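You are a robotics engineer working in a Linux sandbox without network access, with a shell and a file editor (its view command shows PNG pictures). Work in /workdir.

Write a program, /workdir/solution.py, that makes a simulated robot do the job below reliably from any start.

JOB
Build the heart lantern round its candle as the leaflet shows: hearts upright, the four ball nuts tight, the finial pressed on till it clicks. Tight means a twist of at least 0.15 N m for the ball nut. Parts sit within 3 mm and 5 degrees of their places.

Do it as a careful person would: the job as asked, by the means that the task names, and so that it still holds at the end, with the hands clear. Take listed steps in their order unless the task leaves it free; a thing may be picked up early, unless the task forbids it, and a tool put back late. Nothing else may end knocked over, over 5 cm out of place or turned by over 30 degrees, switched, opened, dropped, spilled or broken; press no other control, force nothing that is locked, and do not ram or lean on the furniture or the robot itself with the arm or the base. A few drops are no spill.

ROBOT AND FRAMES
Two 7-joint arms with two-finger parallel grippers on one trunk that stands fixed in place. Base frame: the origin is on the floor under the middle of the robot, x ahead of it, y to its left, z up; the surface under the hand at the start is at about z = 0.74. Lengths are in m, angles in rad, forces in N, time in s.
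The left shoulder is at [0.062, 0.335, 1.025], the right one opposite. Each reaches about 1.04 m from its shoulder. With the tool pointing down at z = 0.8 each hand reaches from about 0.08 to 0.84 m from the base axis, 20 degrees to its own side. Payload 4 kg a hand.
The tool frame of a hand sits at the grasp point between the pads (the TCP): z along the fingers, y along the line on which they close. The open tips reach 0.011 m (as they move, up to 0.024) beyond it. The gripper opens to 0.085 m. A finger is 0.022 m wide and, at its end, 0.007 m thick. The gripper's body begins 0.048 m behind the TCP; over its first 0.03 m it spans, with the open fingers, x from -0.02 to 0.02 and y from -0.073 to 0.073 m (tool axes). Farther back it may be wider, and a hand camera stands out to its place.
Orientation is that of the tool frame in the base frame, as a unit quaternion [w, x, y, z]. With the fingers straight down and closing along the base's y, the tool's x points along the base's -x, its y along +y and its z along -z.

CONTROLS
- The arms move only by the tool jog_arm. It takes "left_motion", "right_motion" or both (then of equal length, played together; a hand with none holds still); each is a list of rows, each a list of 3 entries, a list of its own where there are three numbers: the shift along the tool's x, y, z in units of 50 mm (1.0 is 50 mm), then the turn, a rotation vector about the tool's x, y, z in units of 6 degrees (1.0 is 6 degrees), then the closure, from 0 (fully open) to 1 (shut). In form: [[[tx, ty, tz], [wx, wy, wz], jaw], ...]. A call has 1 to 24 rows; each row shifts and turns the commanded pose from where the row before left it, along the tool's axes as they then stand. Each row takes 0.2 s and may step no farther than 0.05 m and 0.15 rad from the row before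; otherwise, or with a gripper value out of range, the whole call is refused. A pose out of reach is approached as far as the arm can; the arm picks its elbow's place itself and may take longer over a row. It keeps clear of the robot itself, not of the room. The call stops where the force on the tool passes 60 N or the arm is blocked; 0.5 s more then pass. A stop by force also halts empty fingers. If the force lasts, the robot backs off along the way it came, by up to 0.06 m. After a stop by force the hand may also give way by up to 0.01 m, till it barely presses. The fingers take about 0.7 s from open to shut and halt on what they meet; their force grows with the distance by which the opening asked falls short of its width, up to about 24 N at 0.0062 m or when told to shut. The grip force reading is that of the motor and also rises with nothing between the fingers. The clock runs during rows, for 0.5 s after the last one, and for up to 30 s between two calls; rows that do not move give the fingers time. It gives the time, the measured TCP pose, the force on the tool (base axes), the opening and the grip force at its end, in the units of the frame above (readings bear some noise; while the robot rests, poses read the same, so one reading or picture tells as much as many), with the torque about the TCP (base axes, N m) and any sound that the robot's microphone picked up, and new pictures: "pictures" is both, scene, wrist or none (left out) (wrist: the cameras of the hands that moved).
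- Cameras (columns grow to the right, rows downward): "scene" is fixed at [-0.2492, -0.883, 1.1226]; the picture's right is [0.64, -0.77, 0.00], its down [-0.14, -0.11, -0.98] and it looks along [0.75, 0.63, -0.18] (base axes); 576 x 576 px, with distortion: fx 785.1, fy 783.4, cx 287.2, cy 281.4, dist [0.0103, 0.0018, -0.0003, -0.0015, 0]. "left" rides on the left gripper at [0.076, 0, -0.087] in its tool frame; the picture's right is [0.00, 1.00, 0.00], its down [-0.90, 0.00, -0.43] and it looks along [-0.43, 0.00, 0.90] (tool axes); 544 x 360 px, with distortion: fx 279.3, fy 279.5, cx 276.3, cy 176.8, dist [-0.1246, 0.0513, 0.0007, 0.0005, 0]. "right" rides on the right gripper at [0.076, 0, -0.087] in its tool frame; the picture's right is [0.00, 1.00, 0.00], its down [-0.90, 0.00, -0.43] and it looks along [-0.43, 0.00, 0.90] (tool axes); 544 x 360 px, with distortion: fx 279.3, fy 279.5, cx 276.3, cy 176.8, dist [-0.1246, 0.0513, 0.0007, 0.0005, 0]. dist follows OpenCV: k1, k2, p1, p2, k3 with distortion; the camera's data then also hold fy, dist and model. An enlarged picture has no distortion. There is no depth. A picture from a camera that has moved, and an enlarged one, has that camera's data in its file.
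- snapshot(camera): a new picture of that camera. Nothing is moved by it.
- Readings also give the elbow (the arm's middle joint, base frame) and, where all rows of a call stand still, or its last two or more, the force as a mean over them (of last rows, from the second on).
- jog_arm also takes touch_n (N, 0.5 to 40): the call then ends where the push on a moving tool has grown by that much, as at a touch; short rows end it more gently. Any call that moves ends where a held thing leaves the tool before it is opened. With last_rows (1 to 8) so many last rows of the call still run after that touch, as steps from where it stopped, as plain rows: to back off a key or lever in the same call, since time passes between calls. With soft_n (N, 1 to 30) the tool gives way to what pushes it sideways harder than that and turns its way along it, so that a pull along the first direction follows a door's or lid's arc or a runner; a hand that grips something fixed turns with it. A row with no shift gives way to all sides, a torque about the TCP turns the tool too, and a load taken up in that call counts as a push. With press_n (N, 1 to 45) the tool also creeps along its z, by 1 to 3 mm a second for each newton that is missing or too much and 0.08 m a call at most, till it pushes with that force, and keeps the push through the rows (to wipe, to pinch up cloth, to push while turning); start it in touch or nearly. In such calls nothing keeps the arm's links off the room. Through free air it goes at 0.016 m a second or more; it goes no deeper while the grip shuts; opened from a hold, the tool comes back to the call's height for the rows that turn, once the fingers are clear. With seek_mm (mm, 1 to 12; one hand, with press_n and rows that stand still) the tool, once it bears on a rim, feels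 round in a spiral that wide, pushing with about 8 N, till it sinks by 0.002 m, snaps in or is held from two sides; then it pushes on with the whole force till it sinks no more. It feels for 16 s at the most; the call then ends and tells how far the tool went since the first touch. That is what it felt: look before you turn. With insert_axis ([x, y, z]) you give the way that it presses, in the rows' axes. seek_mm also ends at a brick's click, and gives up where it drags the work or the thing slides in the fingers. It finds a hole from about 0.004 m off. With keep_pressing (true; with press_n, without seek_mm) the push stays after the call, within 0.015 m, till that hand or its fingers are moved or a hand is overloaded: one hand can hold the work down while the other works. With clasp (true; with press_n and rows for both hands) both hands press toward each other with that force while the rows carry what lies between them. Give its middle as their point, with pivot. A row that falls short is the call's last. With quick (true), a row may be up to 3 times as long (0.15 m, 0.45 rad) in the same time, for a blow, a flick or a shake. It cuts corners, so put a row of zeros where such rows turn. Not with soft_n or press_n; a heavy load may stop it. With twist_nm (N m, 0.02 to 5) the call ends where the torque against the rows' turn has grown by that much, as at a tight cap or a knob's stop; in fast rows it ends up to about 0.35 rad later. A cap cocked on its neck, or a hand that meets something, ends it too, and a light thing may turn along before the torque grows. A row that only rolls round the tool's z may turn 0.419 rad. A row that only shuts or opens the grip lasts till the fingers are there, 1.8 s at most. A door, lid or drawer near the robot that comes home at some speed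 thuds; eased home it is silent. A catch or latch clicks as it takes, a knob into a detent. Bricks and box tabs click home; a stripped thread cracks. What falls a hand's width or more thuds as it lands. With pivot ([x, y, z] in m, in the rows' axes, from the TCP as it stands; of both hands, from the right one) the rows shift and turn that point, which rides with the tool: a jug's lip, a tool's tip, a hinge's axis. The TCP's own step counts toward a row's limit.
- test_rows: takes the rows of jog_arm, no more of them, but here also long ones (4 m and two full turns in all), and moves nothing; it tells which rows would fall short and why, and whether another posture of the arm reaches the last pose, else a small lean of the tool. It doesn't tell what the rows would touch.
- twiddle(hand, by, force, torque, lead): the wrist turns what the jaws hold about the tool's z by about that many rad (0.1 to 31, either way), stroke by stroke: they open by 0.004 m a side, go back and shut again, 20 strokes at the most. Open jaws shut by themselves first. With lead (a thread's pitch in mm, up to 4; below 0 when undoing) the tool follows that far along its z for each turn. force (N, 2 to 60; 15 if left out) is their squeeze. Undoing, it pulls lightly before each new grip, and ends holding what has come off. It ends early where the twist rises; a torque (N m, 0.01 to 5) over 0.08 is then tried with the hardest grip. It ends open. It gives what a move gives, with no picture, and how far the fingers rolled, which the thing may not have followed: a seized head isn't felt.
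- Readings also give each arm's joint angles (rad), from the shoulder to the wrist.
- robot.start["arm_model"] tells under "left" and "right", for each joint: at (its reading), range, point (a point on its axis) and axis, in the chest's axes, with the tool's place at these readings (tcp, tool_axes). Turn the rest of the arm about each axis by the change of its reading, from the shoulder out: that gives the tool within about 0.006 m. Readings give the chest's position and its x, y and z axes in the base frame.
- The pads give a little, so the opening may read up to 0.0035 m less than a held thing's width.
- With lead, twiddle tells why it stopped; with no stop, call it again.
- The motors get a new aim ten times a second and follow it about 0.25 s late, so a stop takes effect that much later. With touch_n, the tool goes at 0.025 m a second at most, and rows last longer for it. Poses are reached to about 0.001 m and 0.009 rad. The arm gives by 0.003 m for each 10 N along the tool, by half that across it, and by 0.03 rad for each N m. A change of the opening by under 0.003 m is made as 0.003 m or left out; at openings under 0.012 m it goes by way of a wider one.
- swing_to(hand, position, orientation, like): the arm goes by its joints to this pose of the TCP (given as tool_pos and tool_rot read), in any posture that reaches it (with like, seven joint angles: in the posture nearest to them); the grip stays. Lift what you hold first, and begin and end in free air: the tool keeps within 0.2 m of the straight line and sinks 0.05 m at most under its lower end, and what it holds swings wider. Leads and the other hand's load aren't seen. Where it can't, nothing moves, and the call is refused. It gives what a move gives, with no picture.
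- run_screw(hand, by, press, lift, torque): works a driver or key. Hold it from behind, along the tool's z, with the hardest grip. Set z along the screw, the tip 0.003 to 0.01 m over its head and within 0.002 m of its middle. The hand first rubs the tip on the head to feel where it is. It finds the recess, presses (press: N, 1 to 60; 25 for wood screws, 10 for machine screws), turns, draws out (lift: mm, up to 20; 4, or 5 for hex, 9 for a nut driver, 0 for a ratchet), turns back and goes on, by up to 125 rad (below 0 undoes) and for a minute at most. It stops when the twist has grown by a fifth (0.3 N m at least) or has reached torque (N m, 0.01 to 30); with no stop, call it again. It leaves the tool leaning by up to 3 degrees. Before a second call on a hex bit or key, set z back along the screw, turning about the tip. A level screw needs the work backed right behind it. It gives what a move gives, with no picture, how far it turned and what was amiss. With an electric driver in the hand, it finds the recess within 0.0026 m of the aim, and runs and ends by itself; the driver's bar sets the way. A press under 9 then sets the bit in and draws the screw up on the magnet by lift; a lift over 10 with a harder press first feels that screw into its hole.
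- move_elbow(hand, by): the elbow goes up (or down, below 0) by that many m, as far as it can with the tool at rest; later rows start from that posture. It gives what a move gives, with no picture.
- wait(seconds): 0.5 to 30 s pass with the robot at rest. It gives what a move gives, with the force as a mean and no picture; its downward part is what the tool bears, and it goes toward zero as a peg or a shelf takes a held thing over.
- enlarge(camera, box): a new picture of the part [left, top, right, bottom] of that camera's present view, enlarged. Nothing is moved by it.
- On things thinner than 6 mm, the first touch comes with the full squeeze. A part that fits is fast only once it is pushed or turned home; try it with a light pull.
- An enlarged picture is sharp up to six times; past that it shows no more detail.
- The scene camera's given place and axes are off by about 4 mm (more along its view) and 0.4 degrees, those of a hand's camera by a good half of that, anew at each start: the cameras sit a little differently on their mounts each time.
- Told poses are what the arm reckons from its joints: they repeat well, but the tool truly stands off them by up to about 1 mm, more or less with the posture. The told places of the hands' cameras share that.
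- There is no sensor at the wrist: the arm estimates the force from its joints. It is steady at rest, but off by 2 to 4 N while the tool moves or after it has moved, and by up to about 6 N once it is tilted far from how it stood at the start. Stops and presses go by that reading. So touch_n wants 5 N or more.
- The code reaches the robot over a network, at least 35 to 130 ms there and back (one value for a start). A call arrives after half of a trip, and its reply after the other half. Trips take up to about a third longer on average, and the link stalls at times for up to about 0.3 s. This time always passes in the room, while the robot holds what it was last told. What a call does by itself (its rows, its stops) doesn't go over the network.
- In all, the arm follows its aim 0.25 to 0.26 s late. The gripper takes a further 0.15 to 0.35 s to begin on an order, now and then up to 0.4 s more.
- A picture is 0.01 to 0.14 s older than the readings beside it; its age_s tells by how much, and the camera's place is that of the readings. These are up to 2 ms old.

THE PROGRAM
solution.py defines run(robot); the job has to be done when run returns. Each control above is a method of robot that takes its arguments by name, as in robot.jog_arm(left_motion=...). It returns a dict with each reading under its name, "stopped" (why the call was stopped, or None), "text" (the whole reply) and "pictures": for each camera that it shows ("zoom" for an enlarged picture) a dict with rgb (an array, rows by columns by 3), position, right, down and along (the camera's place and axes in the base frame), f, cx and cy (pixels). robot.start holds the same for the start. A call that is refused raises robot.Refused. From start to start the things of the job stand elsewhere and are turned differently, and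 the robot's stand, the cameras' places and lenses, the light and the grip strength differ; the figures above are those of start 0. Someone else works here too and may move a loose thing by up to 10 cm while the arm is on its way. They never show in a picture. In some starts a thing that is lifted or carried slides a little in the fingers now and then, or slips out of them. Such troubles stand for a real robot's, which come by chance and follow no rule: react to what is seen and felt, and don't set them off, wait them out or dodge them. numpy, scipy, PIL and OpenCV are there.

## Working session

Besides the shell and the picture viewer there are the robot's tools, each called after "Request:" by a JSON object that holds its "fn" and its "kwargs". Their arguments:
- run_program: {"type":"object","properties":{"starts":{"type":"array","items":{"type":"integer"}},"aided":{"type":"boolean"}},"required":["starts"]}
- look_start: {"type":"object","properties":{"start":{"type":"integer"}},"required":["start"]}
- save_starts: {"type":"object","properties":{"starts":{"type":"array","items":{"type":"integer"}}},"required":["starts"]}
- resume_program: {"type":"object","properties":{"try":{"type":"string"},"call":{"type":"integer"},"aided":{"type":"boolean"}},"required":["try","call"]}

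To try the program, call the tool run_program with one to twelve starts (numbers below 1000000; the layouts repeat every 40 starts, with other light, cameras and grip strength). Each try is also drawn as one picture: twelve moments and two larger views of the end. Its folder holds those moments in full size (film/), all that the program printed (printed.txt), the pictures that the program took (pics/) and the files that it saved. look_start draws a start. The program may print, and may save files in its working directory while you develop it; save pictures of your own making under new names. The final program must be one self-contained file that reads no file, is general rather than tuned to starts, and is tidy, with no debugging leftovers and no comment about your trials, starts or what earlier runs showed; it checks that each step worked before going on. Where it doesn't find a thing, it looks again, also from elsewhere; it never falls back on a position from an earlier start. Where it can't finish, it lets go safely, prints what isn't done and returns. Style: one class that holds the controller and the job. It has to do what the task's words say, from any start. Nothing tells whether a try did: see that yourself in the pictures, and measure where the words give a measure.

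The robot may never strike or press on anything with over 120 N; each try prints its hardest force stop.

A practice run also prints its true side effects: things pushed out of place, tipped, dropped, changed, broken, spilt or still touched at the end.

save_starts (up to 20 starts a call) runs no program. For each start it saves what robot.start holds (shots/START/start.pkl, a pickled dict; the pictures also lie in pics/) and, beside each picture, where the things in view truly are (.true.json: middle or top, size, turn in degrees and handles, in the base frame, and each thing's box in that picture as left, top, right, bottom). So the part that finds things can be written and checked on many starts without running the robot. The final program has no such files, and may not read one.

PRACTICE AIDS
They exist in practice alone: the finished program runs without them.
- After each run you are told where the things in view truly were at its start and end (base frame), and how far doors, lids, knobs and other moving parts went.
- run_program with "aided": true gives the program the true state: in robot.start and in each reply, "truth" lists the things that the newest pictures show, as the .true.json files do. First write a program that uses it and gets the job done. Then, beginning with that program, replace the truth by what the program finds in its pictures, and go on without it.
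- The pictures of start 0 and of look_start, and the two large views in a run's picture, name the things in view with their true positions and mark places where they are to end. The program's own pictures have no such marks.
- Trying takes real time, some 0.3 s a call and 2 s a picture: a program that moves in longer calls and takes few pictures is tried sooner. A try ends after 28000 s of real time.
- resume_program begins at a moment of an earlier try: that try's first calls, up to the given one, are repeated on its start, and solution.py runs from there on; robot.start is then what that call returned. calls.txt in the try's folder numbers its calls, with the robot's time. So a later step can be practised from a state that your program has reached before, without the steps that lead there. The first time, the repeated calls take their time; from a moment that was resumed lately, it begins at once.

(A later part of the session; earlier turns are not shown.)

```bash
cd /workdir && sed -n 100,150p src/20_kit.py && cat src/40_vision.py
```

```text
def middle_of(kind, pose):
    """The frame halfway along the body of a post, the candle or a panel."""
    return pose @ frame(LYING[kind][1] * MM * UP)


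def lying(kind, slope=0.0):
    """The pose of a fallen thing with its middle over the origin and its top toward -y."""
    height, middle = np.array(LYING[kind]) * MM
    height += 0.9 * middle * abs(np.sin(slope))
    return frame(height * UP, turn([np.pi / 2 - slope, 0, 0])) @ frame(-middle * UP)


def across(kind, shift, yaw, lean):
    """A hold across a post or candle that lies, so far from its middle toward its top."""
    radius, middle = np.array(LYING[kind]) * MM
    return frame((middle + shift) * UP, turn([-np.pi / 2, 0, 0])) @ pinch(radius, 2 * radius, yaw, lean)


def rim_hold(x, z, swing, flip, lean=0.0):
    """A hold on a panel with the fingertips at a point (mm) of its face, the hand swung from the top
    toward +x and leant out of the panel's plane."""
    return (frame([x * MM, 0, z * MM], turn([0, swing, 0])) @ frame(0.012 * UP, turn([lean, 0, 0]))
            @ downward((tip_reach(0.004) - 0.012) * UP, flip))


def fallen(kind, pose):
    return kind in FALLEN and tilt_of(pose) > 5 * DEG


def outlines_of(kind, pose):
    return (FALLEN if fallen(kind, pose) else OUTLINES)[kind]


def play_of(kind, pose):
    """How far (mm, degrees) a resting thing may be from where it seems to be."""
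    return np.array(PLAY[kind] if kind in PLAY and not fallen(kind, pose) else (3, 3, 0, 0, 0, 2))


def skin(kind):
    """Points all over a thing."""
    return np.vstack([filling(solid) for solid in SOLIDS[kind]])


def girth(kind, hold):
    """How wide a thing is between the fingers; hold is the tool's pose in its frame."""
    return np.broadcast_to(GIRTHS[kind], 3)[abs(hold[:3, 1]).argmax()] * MM


def opening(kind, hold):
    """How wide the fingers have to be on their way to a hold."""
    aside = abs(hold[1, 3]) if kind in PANELS else 0

    # ------------------------------------------------------------ pictures

    def view_of(self, hand, picture):
        axes = np.column_stack([picture["right"], picture["down"], picture["along"]])
        told = frame(picture["position"], Rotation.from_matrix(axes).as_matrix())
        return SimpleNamespace(
            hand=hand, rgb=np.asarray(picture["rgb"], np.float32), told=told, eye=told @ self.mount[hand],
            tool=told @ inverse(CAMERA), width=self.width(hand), layers={},
            focus=np.array([picture["f"], picture.get("fy", picture["f"])]),
            middle=np.array([picture["cx"], picture["cy"]]), bend=np.array(picture.get("dist", [0] * 5)))

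    def heed(self, view):
        """A picture tells the tool's place more finely than the readings; the aim is drawn toward it."""
        hand = view.hand
        self.seen[hand] = view.tool
        self.bias[hand] = view.tool[:3, 3] - self.reading[hand + "_tool_pos"]
        shift, spin = gap(self.aim[hand], view.tool)
        self.aim[hand] = blend(self.aim[hand], view.tool, 1 if shift > 1.5 * MM or spin > DEG else 0.3)
        return view

    def look(self, hand):
        return self.heed(self.view_of(hand, self.call("snapshot", camera=hand)["pictures"][hand]))

    def look_at(self, hand, points, margin=0.006):
        """A picture of the hand's camera, enlarged round the points."""
        whole = self.view_of(hand, self.robot.start["pictures"][hand])
        eye = self.tool(hand) @ CAMERA @ self.mount[hand]
        size = np.array(whole.rgb.shape[1::-1])
        around = np.vstack([points + margin * way for way in (*np.eye(3), *-np.eye(3))])
        pixels = np.clip(self.project(whole, around, eye), 0, size)
        half = np.clip((np.ptp(pixels, axis=0) / size).max(), 1 / 6, 1) * size / 2
        middle = np.clip((pixels.min(0) + pixels.max(0)) / 2, half, size - half)
        box = [int(round(value)) for value in (*(middle - half), *(middle + half))]
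        return self.heed(self.view_of(hand, self.call("enlarge", camera=hand, box=box)["pictures"]["zoom"]))

    @staticmethod
    def project(view, points, eye=None, bent=True):
        """The pixels at which points appear, with or without the lens's distortion."""
        local = apply(inverse(view.eye if eye is None else eye), points)
        x, y = np.moveaxis(np.clip(local[..., :2] / np.maximum(local[..., 2:], MM), -3, 3), -1, 0)
        k1, k2, p1, p2, k3 = view.bend * bent
        r2 = x * x + y * y
        gain = 1 + r2 * (k1 + r2 * (k2 + r2 * k3))
        return np.stack([x * gain + 2 * p1 * x * y + p2 * (r2 + 2 * x * x),
                         y * gain + 2 * p2 * x * y + p1 * (r2 + 2 * y * y)], -1) * view.focus + view.middle

    @staticmethod
    def layers(view, colour):
        if colour not in view.layers:
            view.layers[colour] = [cv2.GaussianBlur(view.rgb @ np.float32(mix), (0, 0), 0.9)
                                   for mix in COLOURS[colour]]
        return view.layers[colour]

    def visible(self, view, points, covers=()):
        """Which points are in the picture, behind neither the fingers nor the given solids."""
        pixels, size = self.project(view, points), np.array(view.rgb.shape[1::-1])
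        seen = ((pixels > 3) & (pixels < size - 4)).all(-1)
        for solid in hand_solids(view.width)[6:] + hand_solids(view.width)[:1]:
            seen[seen] = ~shadowed(view.eye[:3, 3], points[seen], view.tool, solid, 1.5 * MM)
        for pose, solid in covers:
            seen[seen] = ~shadowed(view.eye[:3, 3], points[seen], pose, solid, 0.7 * MM)
        return seen

    # ------------------------------------------------------------ fitting outlines to pictures

    def contour(self, view, clouds, pose, covers, spacing):
        """The points of an outline that are in view, their pixels, and the outline's direction in the picture."""
        clouds = [apply(pose, cloud) for cloud in clouds]
        points, tangents = trace(clouds, [self.project(view, cloud, bent=False) for cloud in clouds], spacing)
        seen = slice(None) if covers is None else self.visible(view, points, covers)
        pixels = self.project(view, points[seen])
        along = self.project(view, (points + tangents)[seen]) - pixels
        return points[seen], pixels, along / np.maximum(np.linalg.norm(along, axis=1), 1e-9)[:, None]

    def edges(self, view, outlines, pose, reach, covers):
        """Looks across the outlines for edges: rows of point, normal, pixel found, scale, strength."""
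        rows = [np.zeros((0, 9))]
        for clouds, colour, sense in outlines:
            points, pixels, along = self.contour(view, clouds, pose, covers, 5)
            if not len(points):
                continue
            normals = along[:, ::-1] * [1, -1]
            scale = apply(inverse(view.eye), points)[:, 2] / view.focus[0]
            extent = np.ceil(max(reach / np.median(scale), 2.5))
            steps = np.arange(-extent - 1.5, extent + 1.6, 0.5)
            across = pixels[:, None] + steps[:, None] * normals[:, None]
            profile = np.array([
                sum(map_coordinates(layer, (across + k * along[:, None]).T[::-1], order=1, mode="nearest").T
                    for k in (-1.5, 0, 1.5)) / 3 for layer in self.layers(view, colour)])
            slope, steps = profile[..., :-4] - profile[..., 4:], steps[2:-2]
            slope = (slope * sense if sense else abs(slope)).max(0)
            peaks = (slope[:, 1:-1] >= slope[:, :-2]) & (slope[:, 1:-1] > slope[:, 2:])
            liking = peaks * np.sqrt(np.maximum(slope[:, 1:-1], 0)) * np.exp(-(steps[1:-1] / extent) ** 2)
            best, row = liking.argmax(1) + 1, np.arange(len(points))
            low, top, high = (slope[row, best + k] for k in (-1, 0, 1))
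            offset = steps[best] + 0.25 * np.clip((low - high) / np.minimum(low - 2 * top + high, -1e-6), -1, 1)
            rows.append(np.column_stack([apply(inverse(pose), points), normals, pixels + offset[:, None] * normals,
                                         scale, top * (liking.max(1) > 0)]))
        return np.vstack(rows)

    def fit(self, views, outlines, pose, play, pivot=None, reach=0.004, covers=(), calibrate=False):
        """Fits outlines to pictures. play is how far (mm, degrees) the pose may be off along and about
        the pivot's axes. Gives the pose and the share of the outline in view that was found."""
        pivot = frame(pose[:3, 3]) if pivot is None else pivot
        play = np.r_[play, [2.5, 2.5, 2.5, 0.3, 0.3, 0.3] if calibrate else [0] * 6] * np.repeat([MM, DEG] * 2, 3)
        free, relative = play > 0, inverse(pivot) @ pose

        def unpack(values):
            change = np.zeros(12)
            change[free] = values * play[free]
            return pivot @ frame(change[:3], turn(change[3:6])) @ relative, frame(change[6:9], turn(change[9:]))

        def misses(values, found):
            trial, mount = unpack(values)
            return np.concatenate([
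                ((self.project(view, apply(trial, rows[:, :3]), view.told @ mount if calibrate else None)
                  - rows[:, 5:7]) * rows[:, 3:5]).sum(1) * rows[:, 7] for view, rows in zip(views, found)])

        def cost(values, found, slop):
            miss = misses(values, found) / slop
            return np.r_[np.sign(miss) * np.sqrt(np.log1p(miss ** 2) * 40 * len(views) / len(miss)), values]

        values = np.zeros(free.sum())
        for extent in np.geomspace(reach, 0.8 * MM, 5):
            rows = [self.edges(view, outlines, pose, extent, covers) for view in views]
            found = [part[part[:, 8] > 5] for part in rows]
            if sum(map(len, found)) < 8:
                return pose, 0.0
            values = least_squares(cost, values, args=(found, extent / 3), max_nfev=12).x
            pose, mount = unpack(values)
            if calibrate:
                self.mount[views[0].hand] = mount
                for view in views:
                    view.eye = view.told @ mount
        tolerance = np.maximum(0.5 * MM, 0.8 * np.concatenate([part[:, 7] for part in found]))
        return pose, np.sum(abs(misses(values, found)) < tolerance) / sum(map(len, rows))

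    def edge_maps(self, view, colour, sense, shrink):
        """For each of 16 directions, where the shrunk picture has an edge that runs that way."""
        slope = steepest([cv2.resize(layer, None, fx=shrink, fy=shrink, interpolation=cv2.INTER_AREA).T
                          for layer in self.layers(view, colour)]).T
        ridge = np.maximum(abs(slope) - 0.8 * cv2.GaussianBlur(abs(slope), (0, 0), 2.5), 0)
        facing = np.sin(np.angle(slope) - np.arange(16)[:, None, None] * np.pi / 8)
        facing = np.maximum(facing * sense if sense else abs(facing), 0)
        maps = np.float32(ridge ** 2 / (ridge ** 2 + 2.5) * facing ** 8)
        return np.array([np.pad(cv2.dilate(layer, np.ones((3, 3))) + 0.2 * layer, 1) / 1.2 for layer in maps])

    def match(self, views, outlines, poses, shifts, cell, covers=None):
        """How much of the outlines lies within a cell of an edge, in enlarged pictures: for each pose and shift."""
        shifts = np.broadcast_to(np.float32(shifts), (len(poses), *np.shape(shifts)[-2:]))
        scores, weights = np.zeros(shifts.shape[:2]), np.full((len(poses), 1), 1e-9)
        for view in views:
            pixel = np.linalg.norm(view.eye[:3, 3] - poses[0][:3, 3]) / view.focus[0]
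            shrink = min(1.5 * pixel / cell, 1)
            lens = np.array([[view.focus[0], 0, view.middle[0] + 0.5], [0, view.focus[1], view.middle[1] + 0.5],
                             [0, 0, 1]]) * [[shrink], [shrink], [1]] @ view.eye[:3, :3].T
            maps = {kind: self.edge_maps(view, *kind, shrink) for kind in {outline[1:] for outline in outlines}}
            for (k, pose), (clouds, *kind) in product(enumerate(poses), outlines):
                points, _, along = self.contour(view, clouds, pose, covers, max(2.5 * cell / pixel, 6))
                way = np.rint(np.arctan2(along[:, 1], along[:, 0]) * 8 / np.pi).astype(int) % 16
                x, y, z = np.float32(lens @ (points - view.eye[:3, 3]).T)[:, None] + np.float32(
                    lens @ shifts[k].T)[..., None]
                layers = maps[tuple(kind)]
                found = layers[way, np.int32(np.clip(y / z + 1, 0, layers.shape[1] - 1)),
                               np.int32(np.clip(x / z + 1, 0, layers.shape[2] - 1))]
                scores[k] += found.sum(1) / np.sqrt(len(points) + 1)
                weights[k] += len(points) / np.sqrt(len(points) + 1)
        return scores / weights

    def redness(self, view):
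        """For each pixel: 1 where it is red, below 0 where it isn't, and 0 on the fingers and on known things."""
        field = np.where(self.layers(view, "red")[0] > 0.12 * view.rgb.sum(-1), 1, -0.5).astype(np.float32)
        known = [(thing.pose, solid) for thing in self.things for solid in SOLIDS[thing.kind]
                 if not (thing.lost or thing.kind.endswith(("rack", "base")))]
        for pose, (middle, half, _) in known + [(view.tool, solid) for solid in hand_solids(view.width)[6:]]:
            points = apply(pose, middle + lattice(*[(-1, 1)] * 3) * (half + 0.003))
            if apply(inverse(view.eye), points)[:, 2].min() > 0.01:
                cv2.fillConvexPoly(field, cv2.convexHull(np.int32(self.project(view, points, bent=False))), 0)
        return cv2.GaussianBlur(field, (0, 0), 2)

    def fit_red_patch(self, views, place):
        """The pose, if any, near a place at which a panel covers the red that nothing else explains."""
        fields = [self.redness(view) for view in views]
        face = lattice(np.linspace(-47, 47, 10), [0], np.linspace(-61, 61, 12)) * MM

        def loss(values):
            middles, turns = values[:3].T, Rotation.from_rotvec(values[3:].T).as_matrix()
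            points = middles[:, None] + face @ turns.transpose(0, 2, 1)
            height = points[..., 2] - self.surface(points)
            total = 3000 * np.maximum(-height, 0).mean(1) + 300 * np.maximum(height.min(1) - 0.006, 0)
            for view, field in zip(views, fields):
                sight = view.eye[:3, 3] - middles
                area = abs((sight * turns[:, :, 1]).sum(1)) / np.linalg.norm(sight, axis=1) ** 3
                total -= area * cv2.remap(field, np.float32(self.project(view, points)), None, cv2.INTER_LINEAR).mean(1)
            return total

        bounds = [(at - 0.2, at + 0.2) for at in place] + [(TABLE, TABLE + 0.2)] + [(-2.2, 2.2)] * 3
        best = differential_evolution(loss, bounds, strategy="rand1bin", maxiter=250, popsize=25, tol=0.003,
                                      mutation=(0.3, 0.8), recombination=0.9, seed=0, polish=False,
                                      updating="deferred", vectorized=True)
        return [frame(best.x[:3], turn(best.x[3:])) @ frame(-0.064 * UP)] if best.fun < -0.5 else []

    def face_up(self, views, kind, pose):
        """Which way round a panel lies within its outline, by its hearts; None if they aren't seen."""
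        poses = [pose @ frame(0.064 * (1 - z) * UP, np.diag([x, x * z, z])) for x in (1, -1) for z in (1, -1)]
        fields = [self.redness(view) for view in views]
        sights = apply(inverse(middle_of(kind, pose)), [view.eye[:3, 3] for view in views])
        facing = (sights[:, 1] / np.linalg.norm(sights, axis=1)) ** 4
        red = [np.average([cv2.remap(field, np.float32(self.project(view, apply(pose, HEARTS[kind])))[None], None,
                                     cv2.INTER_LINEAR).mean() for view, field in zip(views, fields)], weights=facing)
               for pose in poses]
        return poses[np.argmin(red)] if min(red) < 0.3 else None

    def search(self, views, outlines, stance, yaws, low, high, covers=(), cell=0.002):
        """Tries outlines, posed as in stance and turned by each yaw, all over a level area.
        Gives the places, how well each matches, and the best yaw for each."""
        outlines = [([apply(stance, cloud) for cloud in clouds], *rest) for clouds, *rest in outlines
                    if rest[0] == outlines[0][1]]
        traces = [trace(clouds, [cloud[:, :2] / cell for cloud in clouds], 1) for clouds, _, _ in outlines]
        size = int(max(np.hypot(*points[:, :2].T).max() for points, _ in traces) / cell) + 2
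        xs, ys = (np.arange(a - size * cell, b + size * cell, cell) for a, b in zip(low, high))
        grid = np.stack(np.meshgrid(xs, ys, [traces[0][0][:, 2].mean()], indexing="ij"), -1)[:, :, 0]
        _, colour, sense = outlines[0]
        field, weight = 0, 0
        for view in views:
            pixels = np.float32(self.project(view, grid))
            seen = cv2.resize(np.float32(self.visible(view, grid[::3, ::3], covers)), grid.shape[1::-1])
            slope = steepest([cv2.GaussianBlur(cv2.remap(layer, pixels, None, cv2.INTER_LINEAR,
                                                         borderMode=cv2.BORDER_REPLICATE), (0, 0), 0.9)
                              for layer in self.layers(view, colour)])
            field = field + seen * abs(slope) / (abs(slope) + 4) * np.exp(1j * np.angle(slope) * (1 if sense else 2))
            weight = weight + seen
        field = field / np.maximum(weight, 1)
        scores = []
        for yaw in yaws:
            kernel = np.zeros((2 * size + 1,) * 2, complex)
            for (points, tangents), (_, _, sense) in zip(traces, outlines):
                place = (points[:, 0] + 1j * points[:, 1]) * np.exp(1j * yaw) / cell + size * (1 + 1j)
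                inward = np.exp(1j * (np.arctan2(tangents[:, 1], tangents[:, 0]) + yaw + np.pi / 2))
                np.add.at(kernel, (np.rint(place.real).astype(int), np.rint(place.imag).astype(int)),
                          inward * sense if sense else inward ** 2)
            kernel /= sum(len(points) for points, _ in traces)
            scores.append(sum(cv2.matchTemplate(np.float32(part(field)), np.float32(part(kernel)), cv2.TM_CCORR)
                              for part in (np.real, np.imag)))
        return grid[size:-size, size:-size, :2], np.max(scores, 0), np.array(yaws)[np.argmax(scores, 0)]
```

```bash
cd /workdir && cat src/50_find.py
```

```text
    # ------------------------------------------------------------ finding things

    def all(self, *kinds):
        return [thing for thing in self.things if thing.kind in kinds]

    def one(self, kind):
        return self.all(kind)[0]

    def add(self, kind, seat, on=None):
        """Lists a thing; its seat is its pose on what it stands on, or in the room."""
        pose = on.pose @ seat if on else seat
        self.things.append(SimpleNamespace(kind=kind, pose=pose, seat=seat, on=on, grip=None,
                                           built=None, lost=False))

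    def put(self, thing, pose):
        """Notes where a thing is, and with it all that stands on it."""
        thing.pose = pose
        for other in self.things:
            if other.on is thing:
                other.pose = pose @ other.seat

    def surface(self, places):
        """The height of the table, a rack, or the lantern's base or roof under these places."""
        height = np.full(np.shape(places)[:-1], TABLE)
        for thing in self.all("post rack", "panel rack", "base", "roof"):
            if thing.kind.endswith("rack") or thing.built and not thing.lost:
                half = SOLIDS[thing.kind][0][1]
                local = (np.asarray(places)[..., :2] - thing.pose[:2, 3]) @ thing.pose[:2, :2]
                height = np.maximum(height, (abs(local) < half[:2]).all(-1) * (thing.pose[2, 3] + 2 * half[2]))
        return height

    def find(self, kind, views, low, high, count=1):
        """The poses of up to so many things of a kind that rest in an area."""
        stance, yaws = STANCES.get(kind, frame()), np.array(YAWS.get(kind, [0])) * DEG
        others, rows = self.obstacles(), []
        area = np.stack(np.meshgrid(*np.linspace(low, high, 60).T), -1)
        for level in np.unique(self.surface(area)):
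            part = area[self.surface(area) == level]
            places, scores, best = self.search(views, OUTLINES[kind], raised(stance, level), yaws,
                                               part.min(0) - 0.015, part.max(0) + 0.015, others)
            good = (scores > MATCH.get(kind, 0.5)) & (self.surface(places) == level)
            rows.append(np.column_stack([places[good], np.full(good.sum(), level), best[good], scores[good]]))
        rows, poses = np.vstack(rows), []
        while len(poses) < count:
            for pose, solid in others:
                rows = rows[distance(rows[:, :3] + 0.008 * UP, pose, solid) > 0.003]
            if not len(rows):
                break
            best = rows[rows[:, 4].argmax()]
            poses.append(frame(best[:3], yaw=best[3]) @ stance)
            others = [(poses[-1], solid) for solid in SOLIDS.get(kind, [])]
        return poses

    def hover(self, hand, x, y):
        """Goes high over the table, with the camera straight down."""
        self.travel(hand, downward([x, y, 1.11], np.pi, -25.5 * DEG))

    def sweep(self, attempt):
        """Pictures of the whole table, from other places with each attempt."""
        x, shift = ((0.56, 0), (0.48, -0.07), (0.62, -0.04))[attempt]
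        views = []
        for hand, ys in (("right", (-0.36, -0.14)), ("left", (0.44, 0.25, 0.06))):
            self.use(hand)
            for y in ys:
                self.hover(hand, x, y + shift)
                views.append(self.look(hand))
        return views

    def survey(self):
        """Finds the table's edge, the racks, the leaflet and all parts, and sets up the cameras."""
        views = []
        for attempt in range(3):
            views += self.sweep(attempt)
            missing = self.take_stock(views)
            if not missing:
                break
        else:
            raise Trouble(f"the {missing} wasn't found")
        for hand in HANDS:
            self.calibrate(hand)
        for view in views:
            view.eye = view.told @ self.mount[view.hand]
        for rack in self.all("post rack", "panel rack"):
            self.put(rack, self.fit(views, OUTLINES[rack.kind], rack.pose, (5, 5, 0, 0, 0, 2), reach=0.007,
                                    covers=self.obstacles([rack]))[0])

    def take_stock(self, views):
        """Lists the things in these pictures; gives the first kind that is missing."""
        self.things, self.fixtures = [], []
        edge = self.find("table", views, (0.2, -0.02), (0.55, 0.02))
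        if not edge:
            return "table"
        self.front = edge[0][0, 3]
        for kind, low, high in (("panel rack", (self.front + 0.12, -0.6), (0.8, -0.15)),
                                ("post rack", (self.front + 0.12, 0.05), (0.8, 0.55)),
                                ("leaflet", (self.front + 0.385, -0.15), (self.front + 0.47, 0.15))):
            poses = self.find(kind, views, low, high)
            if not poses:
                return kind
            self.add(kind, poses[0])
        for y in (-0.087, -0.029, 0.029, 0.087):
            self.add("post", frame([0.1, y, 0.003], yaw=np.pi / 2), self.one("post rack"))
        for x, y, colour in ((0.0675, -0.064, "red"), (0.0675, 0.064, "pink"),
                             (0.1225, 0.064, "red"), (0.1225, -0.064, "pink")):
            self.add(colour + " panel", frame([x, y, 0.003], yaw=-np.pi / 2), self.one("panel rack"))
        rack, table = self.one("panel rack").pose[:2, 3], ((self.front, -0.55), (0.9, 0.65))
        for kind, count in (("roof", 1), ("base", 1), ("cup", 1), ("candle", 1), ("finial", 1), ("nut", 4)):
            poses = self.find(kind, views, *((rack - 0.1, rack + 0.1) if kind == "roof" else table), count)
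            if len(poses) < count:
                return kind
            for pose in poses:
                self.add(kind, pose)
        self.wall = max(0.54, self.one("post rack").pose[1, 3] + 0.28)
        self.fixtures = [(frame([self.front, 0, TABLE]), block((0, 900), (-900, 900), (-50, 0))),
                         (frame([0, self.wall, TABLE]), block((0, 1200), (0, 200), (0, 900)))]
        return None

    def calibrate(self, hand):
        """Finds how the camera sits on the hand, from views of the base from several sides."""
        base = self.one("base")
        self.use(hand)
        for _ in range(3):
            views = []
            for yaw, pitch, shift in ((180, -25, (0.07, 0.03)), (100, 0, (0.02, 0.04)), (180, 0, (0.03, -0.04)),
                                      (260, 0, (0.02, -0.04))):
                pose = downward(base.pose[:3, 3] + 0.2 * UP, yaw * DEG, pitch * DEG) @ frame([-shift[0], shift[1], 0])
                while self.slack(hand, pose) < 0:
                    pose[:2, 3] -= 0.02 * self.stretch(hand, pose)[:2]
                self.travel(hand, pose)
                views.append(self.look_at(hand, apply(base.pose, square(80, 18))))
            pose, share = self.fit(views, OUTLINES["base"], base.pose, (5, 5, 0, 0, 0, 3), reach=0.007,
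                                   covers=self.obstacles([base]), calibrate=True)
            if share > 0.78:
                base.pose = pose
                return
            self.mount[hand] = np.eye(4)
            self.recover(base)
            self.use(hand)
        raise Trouble(f"the {hand} camera couldn't be set up")

    def locate(self, views, kind, pose, yaws, shifts, cell, covers=None):
        """Which of a pose's turns and shifts matches the pictures best: (score, pose)."""
        poses = [frame(pose[:3, 3], turn(yaw * DEG * UP) @ pose[:3, :3]) for yaw in yaws]
        scores = self.match(views, outlines_of(kind, pose), poses, shifts, cell, covers)
        liking = scores - 0.002 / cell * np.linalg.norm(shifts, axis=1) * (covers is not None)
        k, j = np.unravel_index(liking.argmax(), scores.shape)
        return scores[k, j], frame(shifts[j]) @ poses[k]

    def spot(self, hand, thing, radius=0.012):
        """Looks closely at a thing where it is thought to be, and notes where it is; gives the picture."""
        outlines, play = outlines_of(thing.kind, thing.pose), play_of(thing.kind, thing.pose)
        top, held = np.vstack(outlines[0][0]), self.held[hand]
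        view = self.look_at(hand, apply(thing.pose, top), radius + 0.005)
        covers = self.obstacles([thing])
        if held:
            covers += [(view.tool @ held.grip, solid) for solid in SOLIDS[held.kind]]
        cell = np.clip(np.ptp(top, axis=0).max() / 44, 0.5 * MM, 1.2 * MM)
        score, pose = self.locate([view], thing.kind, thing.pose, np.unique(np.arange(-3, 4) * play[5]),
                                  lattice(*[span(radius, cell)] * 2, [0]), cell, covers)
        pose, share = self.fit([view], outlines, pose, play, reach=2.5 * cell, covers=covers)
        if min(score, share) < 0.45:
            thing.lost = True
            raise Trouble(f"the {thing.kind} isn't where it was")
        if thing.on and not (thing.built and thing.kind == "post"):
            change = pose @ inverse(thing.pose) if thing.kind == "roof" else frame((pose - thing.pose)[:3, 3])
            self.put(thing.on, change @ thing.on.pose)
        self.put(thing, pose)
        return view

    def landmark(self):
        """The part by which the lantern is found: its base or, once that is on, its roof."""
        return self.one("roof" if self.one("roof").built else "base")

    def free_hand(self, place):
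        """The empty hand nearest to a place, with the other one out of its way."""
        hand = min(HANDS, key=lambda hand: abs(self.shoulder[hand][1] - place[1]) + bool(self.held[hand]))
        self.use(hand)
        return hand

    def scan(self, thing, place):
        """Poses round about a place at which a thing may be."""
        kind, hand, views = thing.kind, self.free_hand(place), []
        height = thing.pose[2, 3] if thing.built else TABLE + 0.08 * (kind in LYING)
        for dx, dy in ((-0.05, -0.12), (-0.15, 0), (-0.05, 0.12)):
            self.hover(hand, np.clip(place[0] + dx, 0.42, 0.6), np.clip(place[1] + dy, -0.45, 0.44))
            views.append(self.look_at(hand, square(160) + [*place, height]))
        places = lattice(*[span(0.18, 0.003)] * 2, [0])
        if thing.built:
            pose = frame([*place, height], thing.pose[:3, :3])
            return [self.locate(views, kind, pose, YAWS[kind], places, 0.003)[1]]
        if kind not in LYING:
            return self.find(kind, views, place - 0.16, place + 0.16)
        places[:, :2] += place
        places[:, 2] = self.surface(places)
        places = np.unique(np.vstack([places, np.minimum(places, [9, 9, TABLE + 0.003])]), axis=0)
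        for pose, solid in self.obstacles():
            places = places[distance(places + 0.05 * UP, pose, solid) > 0.006]
        stances = [(frame(), UPRIGHT_YAWS[kind])]
        if kind not in PANELS:
            stances += [(lying(kind, slope * DEG), range(0, 360, 4)) for slope in (0, -14, 14, -35, 35, 60)]
        matches = [self.locate(views, kind, frame([*place, TABLE]) @ stance, yaws, places - [*place, TABLE], 0.003)
                   for stance, yaws in stances]
        poses = [pose for score, pose in sorted(matches, key=lambda match: -match[0])[:2] if score > 0.5]
        return self.fit_red_patch(views, place) + poses if kind in PANELS else poses

    def fit_fallen(self, views, kind, pose, covers):
        """The pose of a fallen thing, which may lie either way round or rolled, and the share of it that was found."""
        middle = middle_of(kind, pose)
        ends = [pose, middle @ np.diag([-1, 1, -1, 1]) @ inverse(middle) @ pose]
        if kind in PANELS:
            starts, play = [pose, *self.fit_red_patch(views, middle[:2, 3])], (5, 5, 5, 4, 4, 4)
        elif kind == "post":
            starts, play = [end @ frame(yaw=roll * DEG) for end in ends for roll in (0, -22, 22)], (5, 5, 5, 7, 7, 12)
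        else:
            starts, play = ends, (5, 5, 5, 7, 4, 0)
        pose, share = max((self.fit(views, FALLEN[kind], start, play, middle_of(kind, start), 0.008, covers)
                           for start in starts), key=lambda fit: fit[1])
        in_view = np.mean([self.visible(view, apply(pose, skin(kind)), covers).mean() for view in views])
        return pose, share * (in_view > 0.4)

    def confirm(self, kind, pose):
        """Looks closely from three sides at where a thing may be; gives its pose, or None."""
        cloud, views = apply(pose, skin(kind)), []
        x, y, _ = cloud.mean(0)
        hand, covers = self.free_hand((x, y)), self.obstacles()
        place = [max(x, 0.35), y, max(cloud[:, 2].max() + 0.11, 0.95)]
        for swing in (-1.3, 0, 1.3):
            self.approach(hand, downward(place, np.pi + swing) @ frame([0.02, 0, 0]))
            views.append(self.look_at(hand, cloud, 0.012))
        if fallen(kind, pose):
            pose, share = self.fit_fallen(views, kind, pose, covers)
        else:
            pose, play = frame(pose[:3, 3], yaw=yaw_of(pose)) if kind in LYING else pose, play_of(kind, pose)
            yaws = np.add.outer(np.arange(-3, 4) * play[5], (0, 90, 180, 270) if kind == "post" else 0)
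            score, pose = self.locate(views, kind, pose, np.unique(yaws),
                                      lattice(*[span(0.007, MM)] * 2, span(0.012, 2 * MM)), MM, covers)
            pose, share = self.fit(views, OUTLINES[kind], pose, play + (0, 0, 3, 0, 0, 0), reach=0.003, covers=covers)
            sink = self.surface(pose[:3, 3]) + (STANCES.get(kind, frame()) - pose)[2, 3]
            pose, share = raised(pose, sink * (abs(sink) < 0.004)), min(score, share)
        twin = any(gap(other.pose, pose)[0] < 0.012 for other in self.things
                   if SOLIDS[other.kind] is SOLIDS[kind] and not other.lost)
        if share < (0.65 if fallen(kind, pose) else 0.5) or twin:
            return None
        return self.face_up(views, kind, pose) if kind in PANELS else pose

    def hunt(self, thing):
        """The pose of a lost thing; it is looked for round about, and then all over the table."""
        last = thing.pose[:2, 3]
        places = sorted(lattice(self.front + np.array([0.1, 0.32]), span(0.44, 0.22)),
                        key=lambda place: np.linalg.norm(place - last))
        for place in [last, *places]:
            for guess in self.scan(thing, place):
                if (pose := self.confirm(thing.kind, guess)) is not None:
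                    return pose
        raise Stuck(f"the {thing.kind} wasn't found again")

    def recover(self, thing):
        """Finds a thing again. What has come out of the lantern has to be built in anew."""
        whole = thing is self.landmark() or thing.kind == "base"
        if thing.built and not whole:
            self.recover(self.landmark())
        thing.lost = True
        pose = self.confirm(thing.kind, thing.pose) if thing.built else None
        if thing.built and whole:
            self.put(self.one("base"), (self.hunt(thing) if pose is None else pose)
                     @ inverse(thing.pose) @ self.one("base").pose)
        elif pose is None:
            self.done = [step for step in self.done if step != thing.built]
            thing.on, thing.built = None, None
            self.put(thing, self.hunt(thing))
        thing.lost = False
```

```bash
cd /workdir && cat src/60_handle.py src/70_job.py
```

```text
    # ------------------------------------------------------------ taking and putting

    def holds(self, thing):
        """The tool poses, in the thing's frame, with which it may be taken."""
        level = frame(rotation=thing.pose[:3, :3].T)
        if thing.kind == "base":
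            return [frame(yaw=side) @ downward([0, 0.0486, 0.028], yaw) for side in QUARTERS for yaw in (0, np.pi)]
        if thing.kind in ("post", "candle") and fallen(thing.kind, thing.pose):
            shifts = np.array([0, 0.35, -0.35, 0.7, -0.7]) * LYING[thing.kind][1] * MM
            return [frame(yaw=roll * DEG) @ backed(across(thing.kind, shift, yaw, lean * DEG), abs(roll) * 0.35 * MM)
                    for shift, yaw, lean, roll in product(shifts, QUARTERS[1::2], (0, -12, 12, -24, -36), (0, -14, 14))]
        if thing.kind in PANELS:
            return [frame(0.015 * UP, turn([lean * DEG, 0, 0])) @ downward(height * UP, yaw)
                    for height in (0.1, 0.107) for yaw in (0, np.pi) for lean in sorted(range(-8, 9), key=abs)]
        if thing.kind == "nut":
            height = 0.009 if tilt_of(thing.pose) < 10 * DEG else 0.011
            return [level @ pinch(height, 0.024, yaw, lean * DEG) @ frame([aside, 0, -abs(aside * np.sin(lean * DEG))])
                    for lean in (0, -6, 6, -12, 12, -18, -24, -30) for aside in (0, 0.005, -0.005) for yaw in ALL_ROUND
                    if abs(lean) < 15 or not aside]
        if thing.kind == "finial":
            return [frame(middle * UP) @ level @ pinch(0.007, width, yaw_of(thing.pose) + yaw + flip, lean * DEG)
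                    for middle, width, yaw in ((0, 0.035, np.pi / 2), (-0.0156, 0.047, 0))
                    for flip in (0, np.pi) for lean in range(30, -31, -6)]
        height, yaws, leans = {"cup": (0.037, ALL_ROUND, (0, -6, -12)), "candle": (0.066, ALL_ROUND, (0, -6, -12, -18)),
                               "post": (0.14, QUARTERS, (0, -3, -6, -9)), "roof": (0.038, QUARTERS, (0,))}[thing.kind]
        return [downward([0, 0, height], yaw, lean * DEG) for yaw in yaws for lean in leans]

    def cramp(self, thing, pose, hold):
        """How short of room the open hand is on its way to a hold on a thing at this pose."""
        body, tool = self.body(opening(thing.kind, hold)), pose @ hold
        room = self.clearance([backed(tool, way) for way in (0.008, 0.03, 0.06)], body, [thing], 0.008)
        touching = room < MM or self.clearance([raised(tool, MM)], body, [thing], 0.003) < 0.002
        return np.inf if touching else 60 * (0.008 - room)

    def effort(self, hand, thing, pose, holds):
        """How awkward the easiest of these holds is, on a thing at this pose."""
        least = np.inf
        for strain, k in sorted((self.strain(hand, pose @ hold), k) for k, hold in enumerate(holds)
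                                if self.reaches(hand, pose @ hold) and self.reaches(hand, raised(pose @ hold, 0.05))):
            if strain < least:
                least = min(least, strain + self.cramp(thing, pose, holds[k]))
        return least

    def plan(self, hand, thing, goals, holds=None):
        """The best way to take a thing so that it can be put at one of the goals: (merit, hold, goal)."""
        best, middle = (-np.inf, None, None), thing.pose @ frame(skin(thing.kind).mean(0))
        for hold in holds or self.holds(thing):
            pose, grip = thing.pose @ hold, settled(thing.kind, hold)
            if not (self.reaches(hand, pose) and self.reaches(hand, self.lifted(thing, pose))):
                continue
            merit = (-self.strain(hand, pose) - 2 * (np.pi - tilt_of(pose)) - 30 * girth(thing.kind, hold)
                     - 3 * apart(pose, middle))
            if merit < best[0]:
                continue
            merit -= self.cramp(thing, thing.pose, hold)
            for strain, k in sorted((self.strain(hand, goal @ grip), k) for k, goal in enumerate(goals)
                                    if self.reaches(hand, raised(goal @ grip, 0.02))):
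                if merit - strain > best[0] and (total := merit - strain - self.cramp(thing, goals[k], grip)) > best[0]:
                    best = (total, hold, goals[k])
        return best

    @staticmethod
    def lifted(thing, pose):
        """The tool pose at which a thing is free of what it stood in."""
        if thing.kind in PANELS:
            return backed(pose, 0.03)
        return raised(pose, 0.016 if thing.kind == "post" else 0.012)

    def settle(self, hand, pose):
        if gap(self.aim[hand], pose)[0] < 0.006 and gap(self.aim[hand], pose)[1] < 5 * DEG:
            self.move(hand, pose, rest=1)
        else:
            self.travel(hand, pose)

    def feel(self, hand, goal, force=8.0):
        """Moves straight toward the goal till something is touched; gives the distance left."""
        self.move(hand, goal, step=0.005, touch_n=force)
        return np.linalg.norm(self.tool(hand)[:3, 3] - goal[:3, 3])

    def grasp(self, hand, thing, goals, holds=None):
        """Finds the thing, comes down on it and shuts the fingers; gives the goal that suits the grip."""
        holds = holds or self.holds(thing)
        for _ in range(4):
            _, hold, goal = self.plan(hand, thing, goals, holds)
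            if hold is None:
                raise Trouble(f"there is no room or reach to take the {thing.kind}")
            width, spread, before = girth(thing.kind, hold), opening(thing.kind, hold), thing.pose
            over = -apply(inverse(hold), skin(thing.kind))[:, 2].min()
            self.jaw[hand] = 1 - spread / OPENING
            aside = frame([0, 0.03 * (thing.kind in PANELS), 0])
            self.settle(hand, backed(thing.pose @ hold, max(over + 0.035, 0.06)) @ aside)
            self.spot(hand, thing)
            if apart(before, thing.pose) > 0.005:
                continue
            pose = thing.pose @ hold
            self.follow(hand, [self.leaned(hand, backed(pose, max(over + way, 0.025))) for way in (0.034, 0.028)])
            if self.feel(hand, pose) < 0.003 and abs(self.set_jaw(hand, 0) - width + 0.0015) < 0.003:
                thing.grip = inverse(settled(thing.kind, inverse(thing.pose) @ self.tool(hand)))
                self.held[hand] = thing
                return goal
            self.release(hand, spread)
            holds = [other for other in holds if gap(other, hold)[1] > 20 * DEG] or holds
        raise Trouble(f"the {thing.kind} couldn't be taken")

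    def release(self, hand, spread=None):
        """Opens the fingers and draws the hand back."""
        self.set_jaw(hand, spread or opening(self.held[hand].kind, inverse(self.held[hand].grip)))
        self.held[hand] = None
        self.follow(hand, [self.leaned(hand, backed(self.aim[hand], way)) for way in np.linspace(0.01, 0.05, 4)])

    def take(self, hand, thing, goals, holds=None):
        """Grasps a thing and draws it from where it stands; gives the goal that suits the grip."""
        self.use(hand)
        goal = self.grasp(hand, thing, goals, holds)
        thing.on = None
        self.move(hand, self.lifted(thing, self.aim[hand]), step=0.006)
        return goal

    def carry(self, hand, pose):
        """Brings the held thing to a pose."""
        self.settle(hand, pose @ inverse(self.held[hand].grip))

    def sight(self, hand, slides=None, more=()):
        """How the held thing lies in the fingers, in which it may have slid or swung: (grip, share seen)."""
        thing, cell = self.held[hand], 0.6 * MM
        outlines = [*(PANEL_ENDS[np.sign(thing.grip[0, 0])] if thing.kind in PANELS else OUTLINES[thing.kind]), *more]
        cloud = np.vstack([cloud for clouds, _, _ in outlines for cloud in clouds])
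        view, covers = self.look_at(hand, apply(self.tool(hand) @ thing.grip, cloud), 0.012), self.obstacles()
        swing, shift, sink = slides or SLIDES.get(thing.kind, (9, 2.4, 20))
        swings = span(swing * DEG, 1.2 * DEG)
        poses = [view.tool @ frame(rotation=turn([0, angle, 0])) @ thing.grip for angle in swings]
        aside, down = lattice(span(shift * MM, cell), np.arange(-5, sink * MM / cell) * cell).T
        shifts = np.outer(aside, view.tool[:3, 0]) - np.outer(down, UP)
        scores = (self.match([view], outlines, poses, shifts, cell, covers)
                  - np.outer(abs(swings), 0.7 + 300 * abs(down) * (sink < 30))
                  - 25 * abs(aside) / shift - 50 * abs(down) / sink)
        k, j = np.unravel_index(scores.argmax(), scores.shape)
        play = (shift, 0.7, 2, *np.multiply((0.7, 2, 0.7), swing > 0))
        still, slid = (self.fit([view], outlines, start, play, view.tool, 0.002, covers)
                       for start in (view.tool @ thing.grip, frame(shifts[j]) @ poses[k]))
        pose, share = still if still[1] > slid[1] - 0.03 else slid
        return inverse(view.tool) @ pose, share

    def inspect(self, hand, **options):
        """Notes how the held thing lies in the fingers; gives its pose."""
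        thing = self.held[hand]
        grip, share = self.sight(hand, **options)
        if share < (0.7 if thing.kind in PANELS else 0.4):
            raise Trouble(f"the {thing.kind} isn't seen in the fingers")
        thing.grip = grip
        return self.seen[hand] @ grip

    def set_down(self, hand, goal):
        """Stands the held thing on a surface."""
        thing = self.held[hand]
        self.carry(hand, raised(goal, 0.02))
        self.feel(hand, raised(goal, -0.006) @ inverse(thing.grip), 5)
        thing.pose = goal
        self.release(hand)

    def line_up(self, hand, goal, height):
        """Turns the held thing, so high over the goal, as the goal asks; gives the aim that brings it there."""
        thing = self.held[hand]
        for _ in range(3):
            pose = self.inspect(hand)
            if gap(pose, goal)[1] < 0.7 * DEG:
                break
            self.move(hand, raised(goal, height) @ inverse(thing.grip), step=0.005, rest=1)
        lever = pose[:3, 3] - (pose @ inverse(thing.grip))[:3, 3]
        return frame(goal[:3, 3] - lever, self.aim[hand][:3, :3])

    def steer(self, hand, goal, home, heights, tolerance):
        """Lowers the held thing through these heights till a picture has it right over the goal;
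        gives the aim that takes it from there to the goal."""
        for _ in range(4):
            self.follow(hand, [raised(home, height) for height in heights], rest=1)
            miss = apply(inverse(goal), (self.look(hand).tool @ self.held[hand].grip)[:3, 3])
            home = raised(self.aim[hand], -miss[2])
            if (abs(miss[:2]) < tolerance).all():
                break
            home = frame(goal[:3, :2] @ -miss[:2] * 0.7) @ home
        return home

    def insert(self, hand, seat, depth, force):
        """Pushes the held thing into its seat (a pose in the base's frame), which is so deep."""
        thing, base = self.held[hand], self.one("base")
        for _ in range(4):
            self.carry(hand, raised(base.pose @ seat, depth + 0.012))
            if thing.kind != "roof":
                self.spot(hand, self.landmark())
            home = self.line_up(hand, base.pose @ seat, depth + 0.012)
            self.move(hand, raised(home, depth + 0.004), step=0.005)
            self.feel(hand, raised(home, -0.006), force)
            if thing.kind == "finial" and self.tool(hand)[2, 3] > home[2, 3] + 0.003:
                self.follow(hand, [self.aim[hand]], rest=2, press_n=10, seek_mm=4)
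            if self.tool(hand)[2, 3] < home[2, 3] + 0.003:
                self.build_in(thing, seat)
                return
            self.move(hand, raised(home, depth + 0.012), step=0.006)
        raise Trouble(f"the {thing.kind} didn't go into its seat")

    def seated(self, kind, corner):
        """The post or nut at a corner of the lantern."""
        return min((thing for thing in self.all(kind) if thing.built),
                   key=lambda thing: np.linalg.norm(thing.seat[:2, 3] / MM - CORNERS[corner]))

    def build_in(self, thing, seat):
        """Notes that a thing is part of the lantern, and by which step."""
        thing.on, thing.seat, thing.built = self.one("base"), seat, self.step
        thing.pose = thing.on.pose @ seat

    # ------------------------------------------------------------ making room

    def choose_site(self):
        """A place between the racks where both hands reach over the whole lantern."""
        racks = [(rack.pose, SOLIDS[rack.kind][0]) for rack in self.all("post rack", "panel rack")]

        def merit(site):
            rim = apply(site, filling(SOLIDS["base"][0]))
            room = min(distance(rim, *rack).min() for rack in racks)
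            reach = min(self.slack(hand, downward(apply(site, [0.055, y, 0.29])))
                        for hand, y in (("left", -0.055), ("right", 0.055)))
            return 4 * min(room, 0.02) + min(reach, 0.02) - 0.05 * apart(site, self.one("base").pose)

        return max((frame([x, y, TABLE]) for x in max(self.front + 0.08, 0.49) + np.arange(8) * 0.01
                    for y in np.arange(-12, 13) * 0.01), key=merit)

    def drag_path(self):
        """Poses of the base from where it is to the site."""
        start = self.one("base").pose
        return [frame(start[:3, 3] + part * (self.site - start)[:3, 3], yaw=(1 - part) * yaw_of(start))
                for part in np.linspace(0, 1, 12)]

    def crowding(self, points):
        """How far points lie inside the room that the base needs on its way and at the site."""
        solid = SOLIDS["base"][0]
        points = np.array(points) * [1, 1, 0] + (TABLE + 0.009) * UP
        way = np.min([distance(points, pose, solid) for pose in self.drag_path()], 0)
        return np.maximum(0.05 - way, 0.075 - distance(points, self.site, solid))

    def free_places(self, thing, hand):
        """Level places on a hand's side of the table, those with the most room round them first."""
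        ys = np.arange(0.1, min(self.wall - 0.125, 0.44), 0.01) if hand == "left" else np.arange(-0.5, 0.1, 0.01)
        places = lattice(np.arange(self.front + 0.06, 0.72, 0.01), ys, [0])
        places[:, 2] = self.surface(places)
        level = np.all([self.surface(places + offset) == places[:, 2] for offset in disc(45, count=12)], 0)
        places = places[level & (self.crowding(places) < -0.02) & (places[:, 2] < TABLE + 0.02)]
        for place in self.shunned:
            places = places[np.linalg.norm(places - place, axis=1) > 0.055]
        racks = self.all("post rack", "panel rack")
        room = np.min([distance(places + 0.01 * UP, other.pose, solid) for other in self.things
                       if not any(other is one for one in (thing, *racks)) for solid in SOLIDS[other.kind]], 0)
        merit = (np.minimum(room, 0.06) + 0.2 * np.minimum(room, 0.15) + places[:, 2]
                 - 0.08 * np.linalg.norm(abs(places[:, :2]) - [0.54, 0.27], axis=1)
                 - np.maximum(places[:, 0] - 0.65, 0))
        places = places[np.argsort(-merit)]
        while len(places):
            yield frame(places[0])
            places = places[np.linalg.norm(places - places[0], axis=1) > 0.055]

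    def shift(self, thing, goals):
        """Moves a thing to one of the goals with the hand that suits it, or at least to their place, however turned."""
        middle = apply(goals[0], skin(thing.kind)).mean(0)
        turned = [frame(middle, yaw=yaw) @ frame(-middle) @ goals[0] for yaw in ALL_ROUND]
        for poses in (goals, [pose for pose in turned if self.roomy(thing, pose)]):
            merit, hand = max((self.plan(hand, thing, poses)[0] + 0.5 * (hand == "left"), hand)
                              for hand in HANDS if not self.held[hand])
            if merit > -np.inf:
                break
        self.set_down(hand, self.take(hand, thing, poses))

    def roomy(self, thing, pose):
        return self.clearance([raised(pose, 0.012)], skin(thing.kind), [thing]) > 0.006

    def put_aside(self, thing):
        stance = STANCES.get(thing.kind, frame())
        self.shift(thing, self.spreads(thing, stance, self.holds(thing)))

    def spreads(self, thing, stance, *choices, hand="left"):
        """Poses in this stance, on free ground, at which the hand has easy reach and room for a hold of each choice."""
        best = (np.inf, None)
        for _, place in zip(range(10), self.free_places(thing, hand)):
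            poses = [place @ frame(yaw=yaw) @ stance for yaw in ALL_ROUND]
            costs = np.array([max(self.effort(hand, thing, pose, holds) for holds in choices)
                              if self.roomy(thing, pose) else np.inf for pose in poses])
            if costs.min() < best[0] - 0.03:
                best = (costs.min(), [pose for pose, cost in zip(poses, costs) if cost < costs.min() + 0.05])
            if best[0] < 0.08:
                break
        if best[1] is None:
            raise Stuck(f"there is no room to put down the {thing.kind}")
        return best[1]

    def stage(self, thing, stance, holds, bearable=0.15):
        """Lays a thing so that the left hand can take it easily with one of the holds."""
        for _ in range(3):
            effort = self.effort("left", thing, thing.pose, holds)
            poses = effort > bearable and self.spreads(thing, stance, holds)
            if not poses or effort < self.effort("left", thing, poses[0], holds) + 0.15:
                return
            self.shift(thing, poses)

    def turn_over(self, thing, stance, new_stance, holds):
        """Takes a thing with the hand leaning one way, and sets it down with the hand leaning the other way."""
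        self.stage(thing, stance, holds)
        self.set_down("left", self.take("left", thing, self.spreads(thing, new_stance, holds), holds))

    # ------------------------------------------------------------ the steps

    def place_base(self):
        """Slides the base to the site, with one finger in its recess."""
        base = self.one("base")
        self.site = self.choose_site()
        for thing in self.all("candle") + self.all("cup", "finial", "nut"):
            if self.crowding([thing.pose[:3, 3]])[0] > 0:
                self.put_aside(thing)
        hand = max(HANDS, key=lambda hand: self.plan(hand, base, [self.site])[0])
        self.use(hand)
        self.grasp(hand, base, [self.site])
        self.follow(hand, [pose @ inverse(base.grip) for pose in self.drag_path()])
        pose = self.aim[hand] @ base.grip
        base.pose = frame([*pose[:2, 3], TABLE], yaw=yaw_of(pose))
        self.release(hand)
        self.spot(hand, base)
        if apart(base.pose, self.site) > 0.01 or abs(yaw_of(base.pose)) > 6 * DEG:
            raise Trouble("the base didn't slide to its site")
        base.built = self.step

    def fit_part(self, hand, thing, seats, depth, force):
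        """Takes a thing, standing it up first if it has fallen over, and pushes it into one of the seats."""
        base = self.one("base")
        if fallen(thing.kind, thing.pose):
            self.turn_over(thing, lying(thing.kind), frame(), [across(thing.kind, 0.012, -np.pi / 2, -48 * DEG)])
            place = thing.pose[:3, 3]
            self.recover(thing)
            if fallen(thing.kind, thing.pose):
                self.shunned.append(place)
                raise Trouble(f"the {thing.kind} fell over again")
        if self.held[hand] is not thing:
            thing.seat = inverse(base.pose) @ self.take(hand, thing, [base.pose @ seat for seat in seats])
        self.insert(hand, thing.seat, depth, force)
        self.release(hand)

    def fit_cup(self):
        self.fit_part("left", self.one("cup"), [frame([0, 0, 0.005], yaw=yaw) for yaw in ALL_ROUND[::2]], 0.013, 10)

    def fit_candle(self):
        self.fit_part("left", self.one("candle"), [frame([0, 0, 0.009], yaw=yaw) for yaw in ALL_ROUND[::2]], 0.025, 10)

    def fit_post(self, corner):
        post = next(post for post in self.all("post") if not post.built)
        seat = frame([*np.array(CORNERS[corner]) * MM, 0.006], yaw=QUARTERS[corner])
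        self.fit_part("left", post, [seat], 0.012, 15)

    def find_grooves(self, hand, side, seat):
        """Where a panel has to go, from close pictures of the two posts, taken with the panel a little aside."""
        base = self.one("base")
        goal = base.pose @ seat
        aside = 0.035 * np.sign(goal[:3, 1] @ (self.shoulder[hand] - goal[:3, 3]))
        self.carry(hand, goal @ frame([0, aside, 0.182], yaw=2 * DEG))
        self.spot(hand, base)
        ends = []
        for corner, groove in ((side, [0.0065, 0, 0]), ((side + 1) % 4, [0, 0.0065, 0])):
            post = self.seated("post", corner)
            self.spot(hand, post, 0.005)
            ends.append(apply(post.pose, groove))
        way, yaw = ends[1] - ends[0], yaw_of(goal)
        return frame([*np.mean(ends, 0)[:2], goal[2, 3]], yaw=yaw + wrap(np.arctan2(way[1], way[0]) - yaw, np.pi))

    def enter_grooves(self, hand, goal):
        """Brings the panel's foot between the studs and a little way into the grooves; gives the aim that
        takes it home, or None if it caught on a post."""
        panel = self.held[hand]
        self.move(hand, raised(goal, 0.182) @ inverse(panel.grip), step=0.01, rest=1)
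        home = self.steer(hand, goal, self.line_up(hand, goal, 0.182), (0.16, 0.15, 0.143, 0.139, 0.136),
                          (0.001, 0.0005))
        short = self.feel(hand, raised(home, 0.122), 6)
        grip, share = self.sight(hand)
        if short < 0.0025 and abs((grip - panel.grip)[0, 3]) < 0.006 and share > 0.55:
            return home
        self.move(hand, raised(home, 0.182), step=0.008)
        return None

    def fit_panel(self, colour, side):
        """Slides a panel, its hearts upright, down the grooves of the two posts on one side."""
        base, panel = self.one("base"), next(panel for panel in self.all(colour + " panel") if not panel.built)
        seat = frame(yaw=QUARTERS[side]) @ frame([0, -0.055, 0.018])
        seats = [seat, seat @ frame(yaw=np.pi)] if colour == "red" else [seat]
        if not any(thing is panel for thing in self.held.values()):
            if fallen(panel.kind, panel.pose):
                self.lift_by_rim(panel)
            else:
                self.take("right", panel, [base.pose @ seat for seat in seats])
        hand = "left" if self.held["left"] is panel else "right"
        self.use(hand)
        while fallen(panel.kind, panel.pose):
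            self.walk_round(hand)
        panel.seat = min(seats, key=lambda seat: self.strain(hand, base.pose @ seat @ inverse(panel.grip)))
        for _ in range(4):
            home = self.enter_grooves(hand, self.find_grooves(hand, side, panel.seat))
            if home is None:
                continue
            self.feel(hand, raised(home, -0.009), 10)
            if self.tool(hand)[2, 3] < home[2, 3] + 0.007:
                self.build_in(panel, panel.seat)
                self.release(hand)
                return
            self.move(hand, raised(home, 0.182), step=0.008)
        raise Stuck(f"a {colour} panel didn't go into its grooves")

    def fit_roof(self):
        """The roof hides the lantern from the hand that holds it, so an empty hand looks first."""
        base, hand = self.one("base"), "left" if self.held["right"] else "right"
        self.use(hand)
        self.travel(hand, downward(apply(base.pose, [0.02, np.copysign(0.08, self.shoulder[hand][1]), 0.2]), np.pi))
        self.spot(hand, base)
        self.use("right")
        self.fit_part("right", self.one("roof"), [frame([0, 0, 0.148])], 0.015, 10)
```

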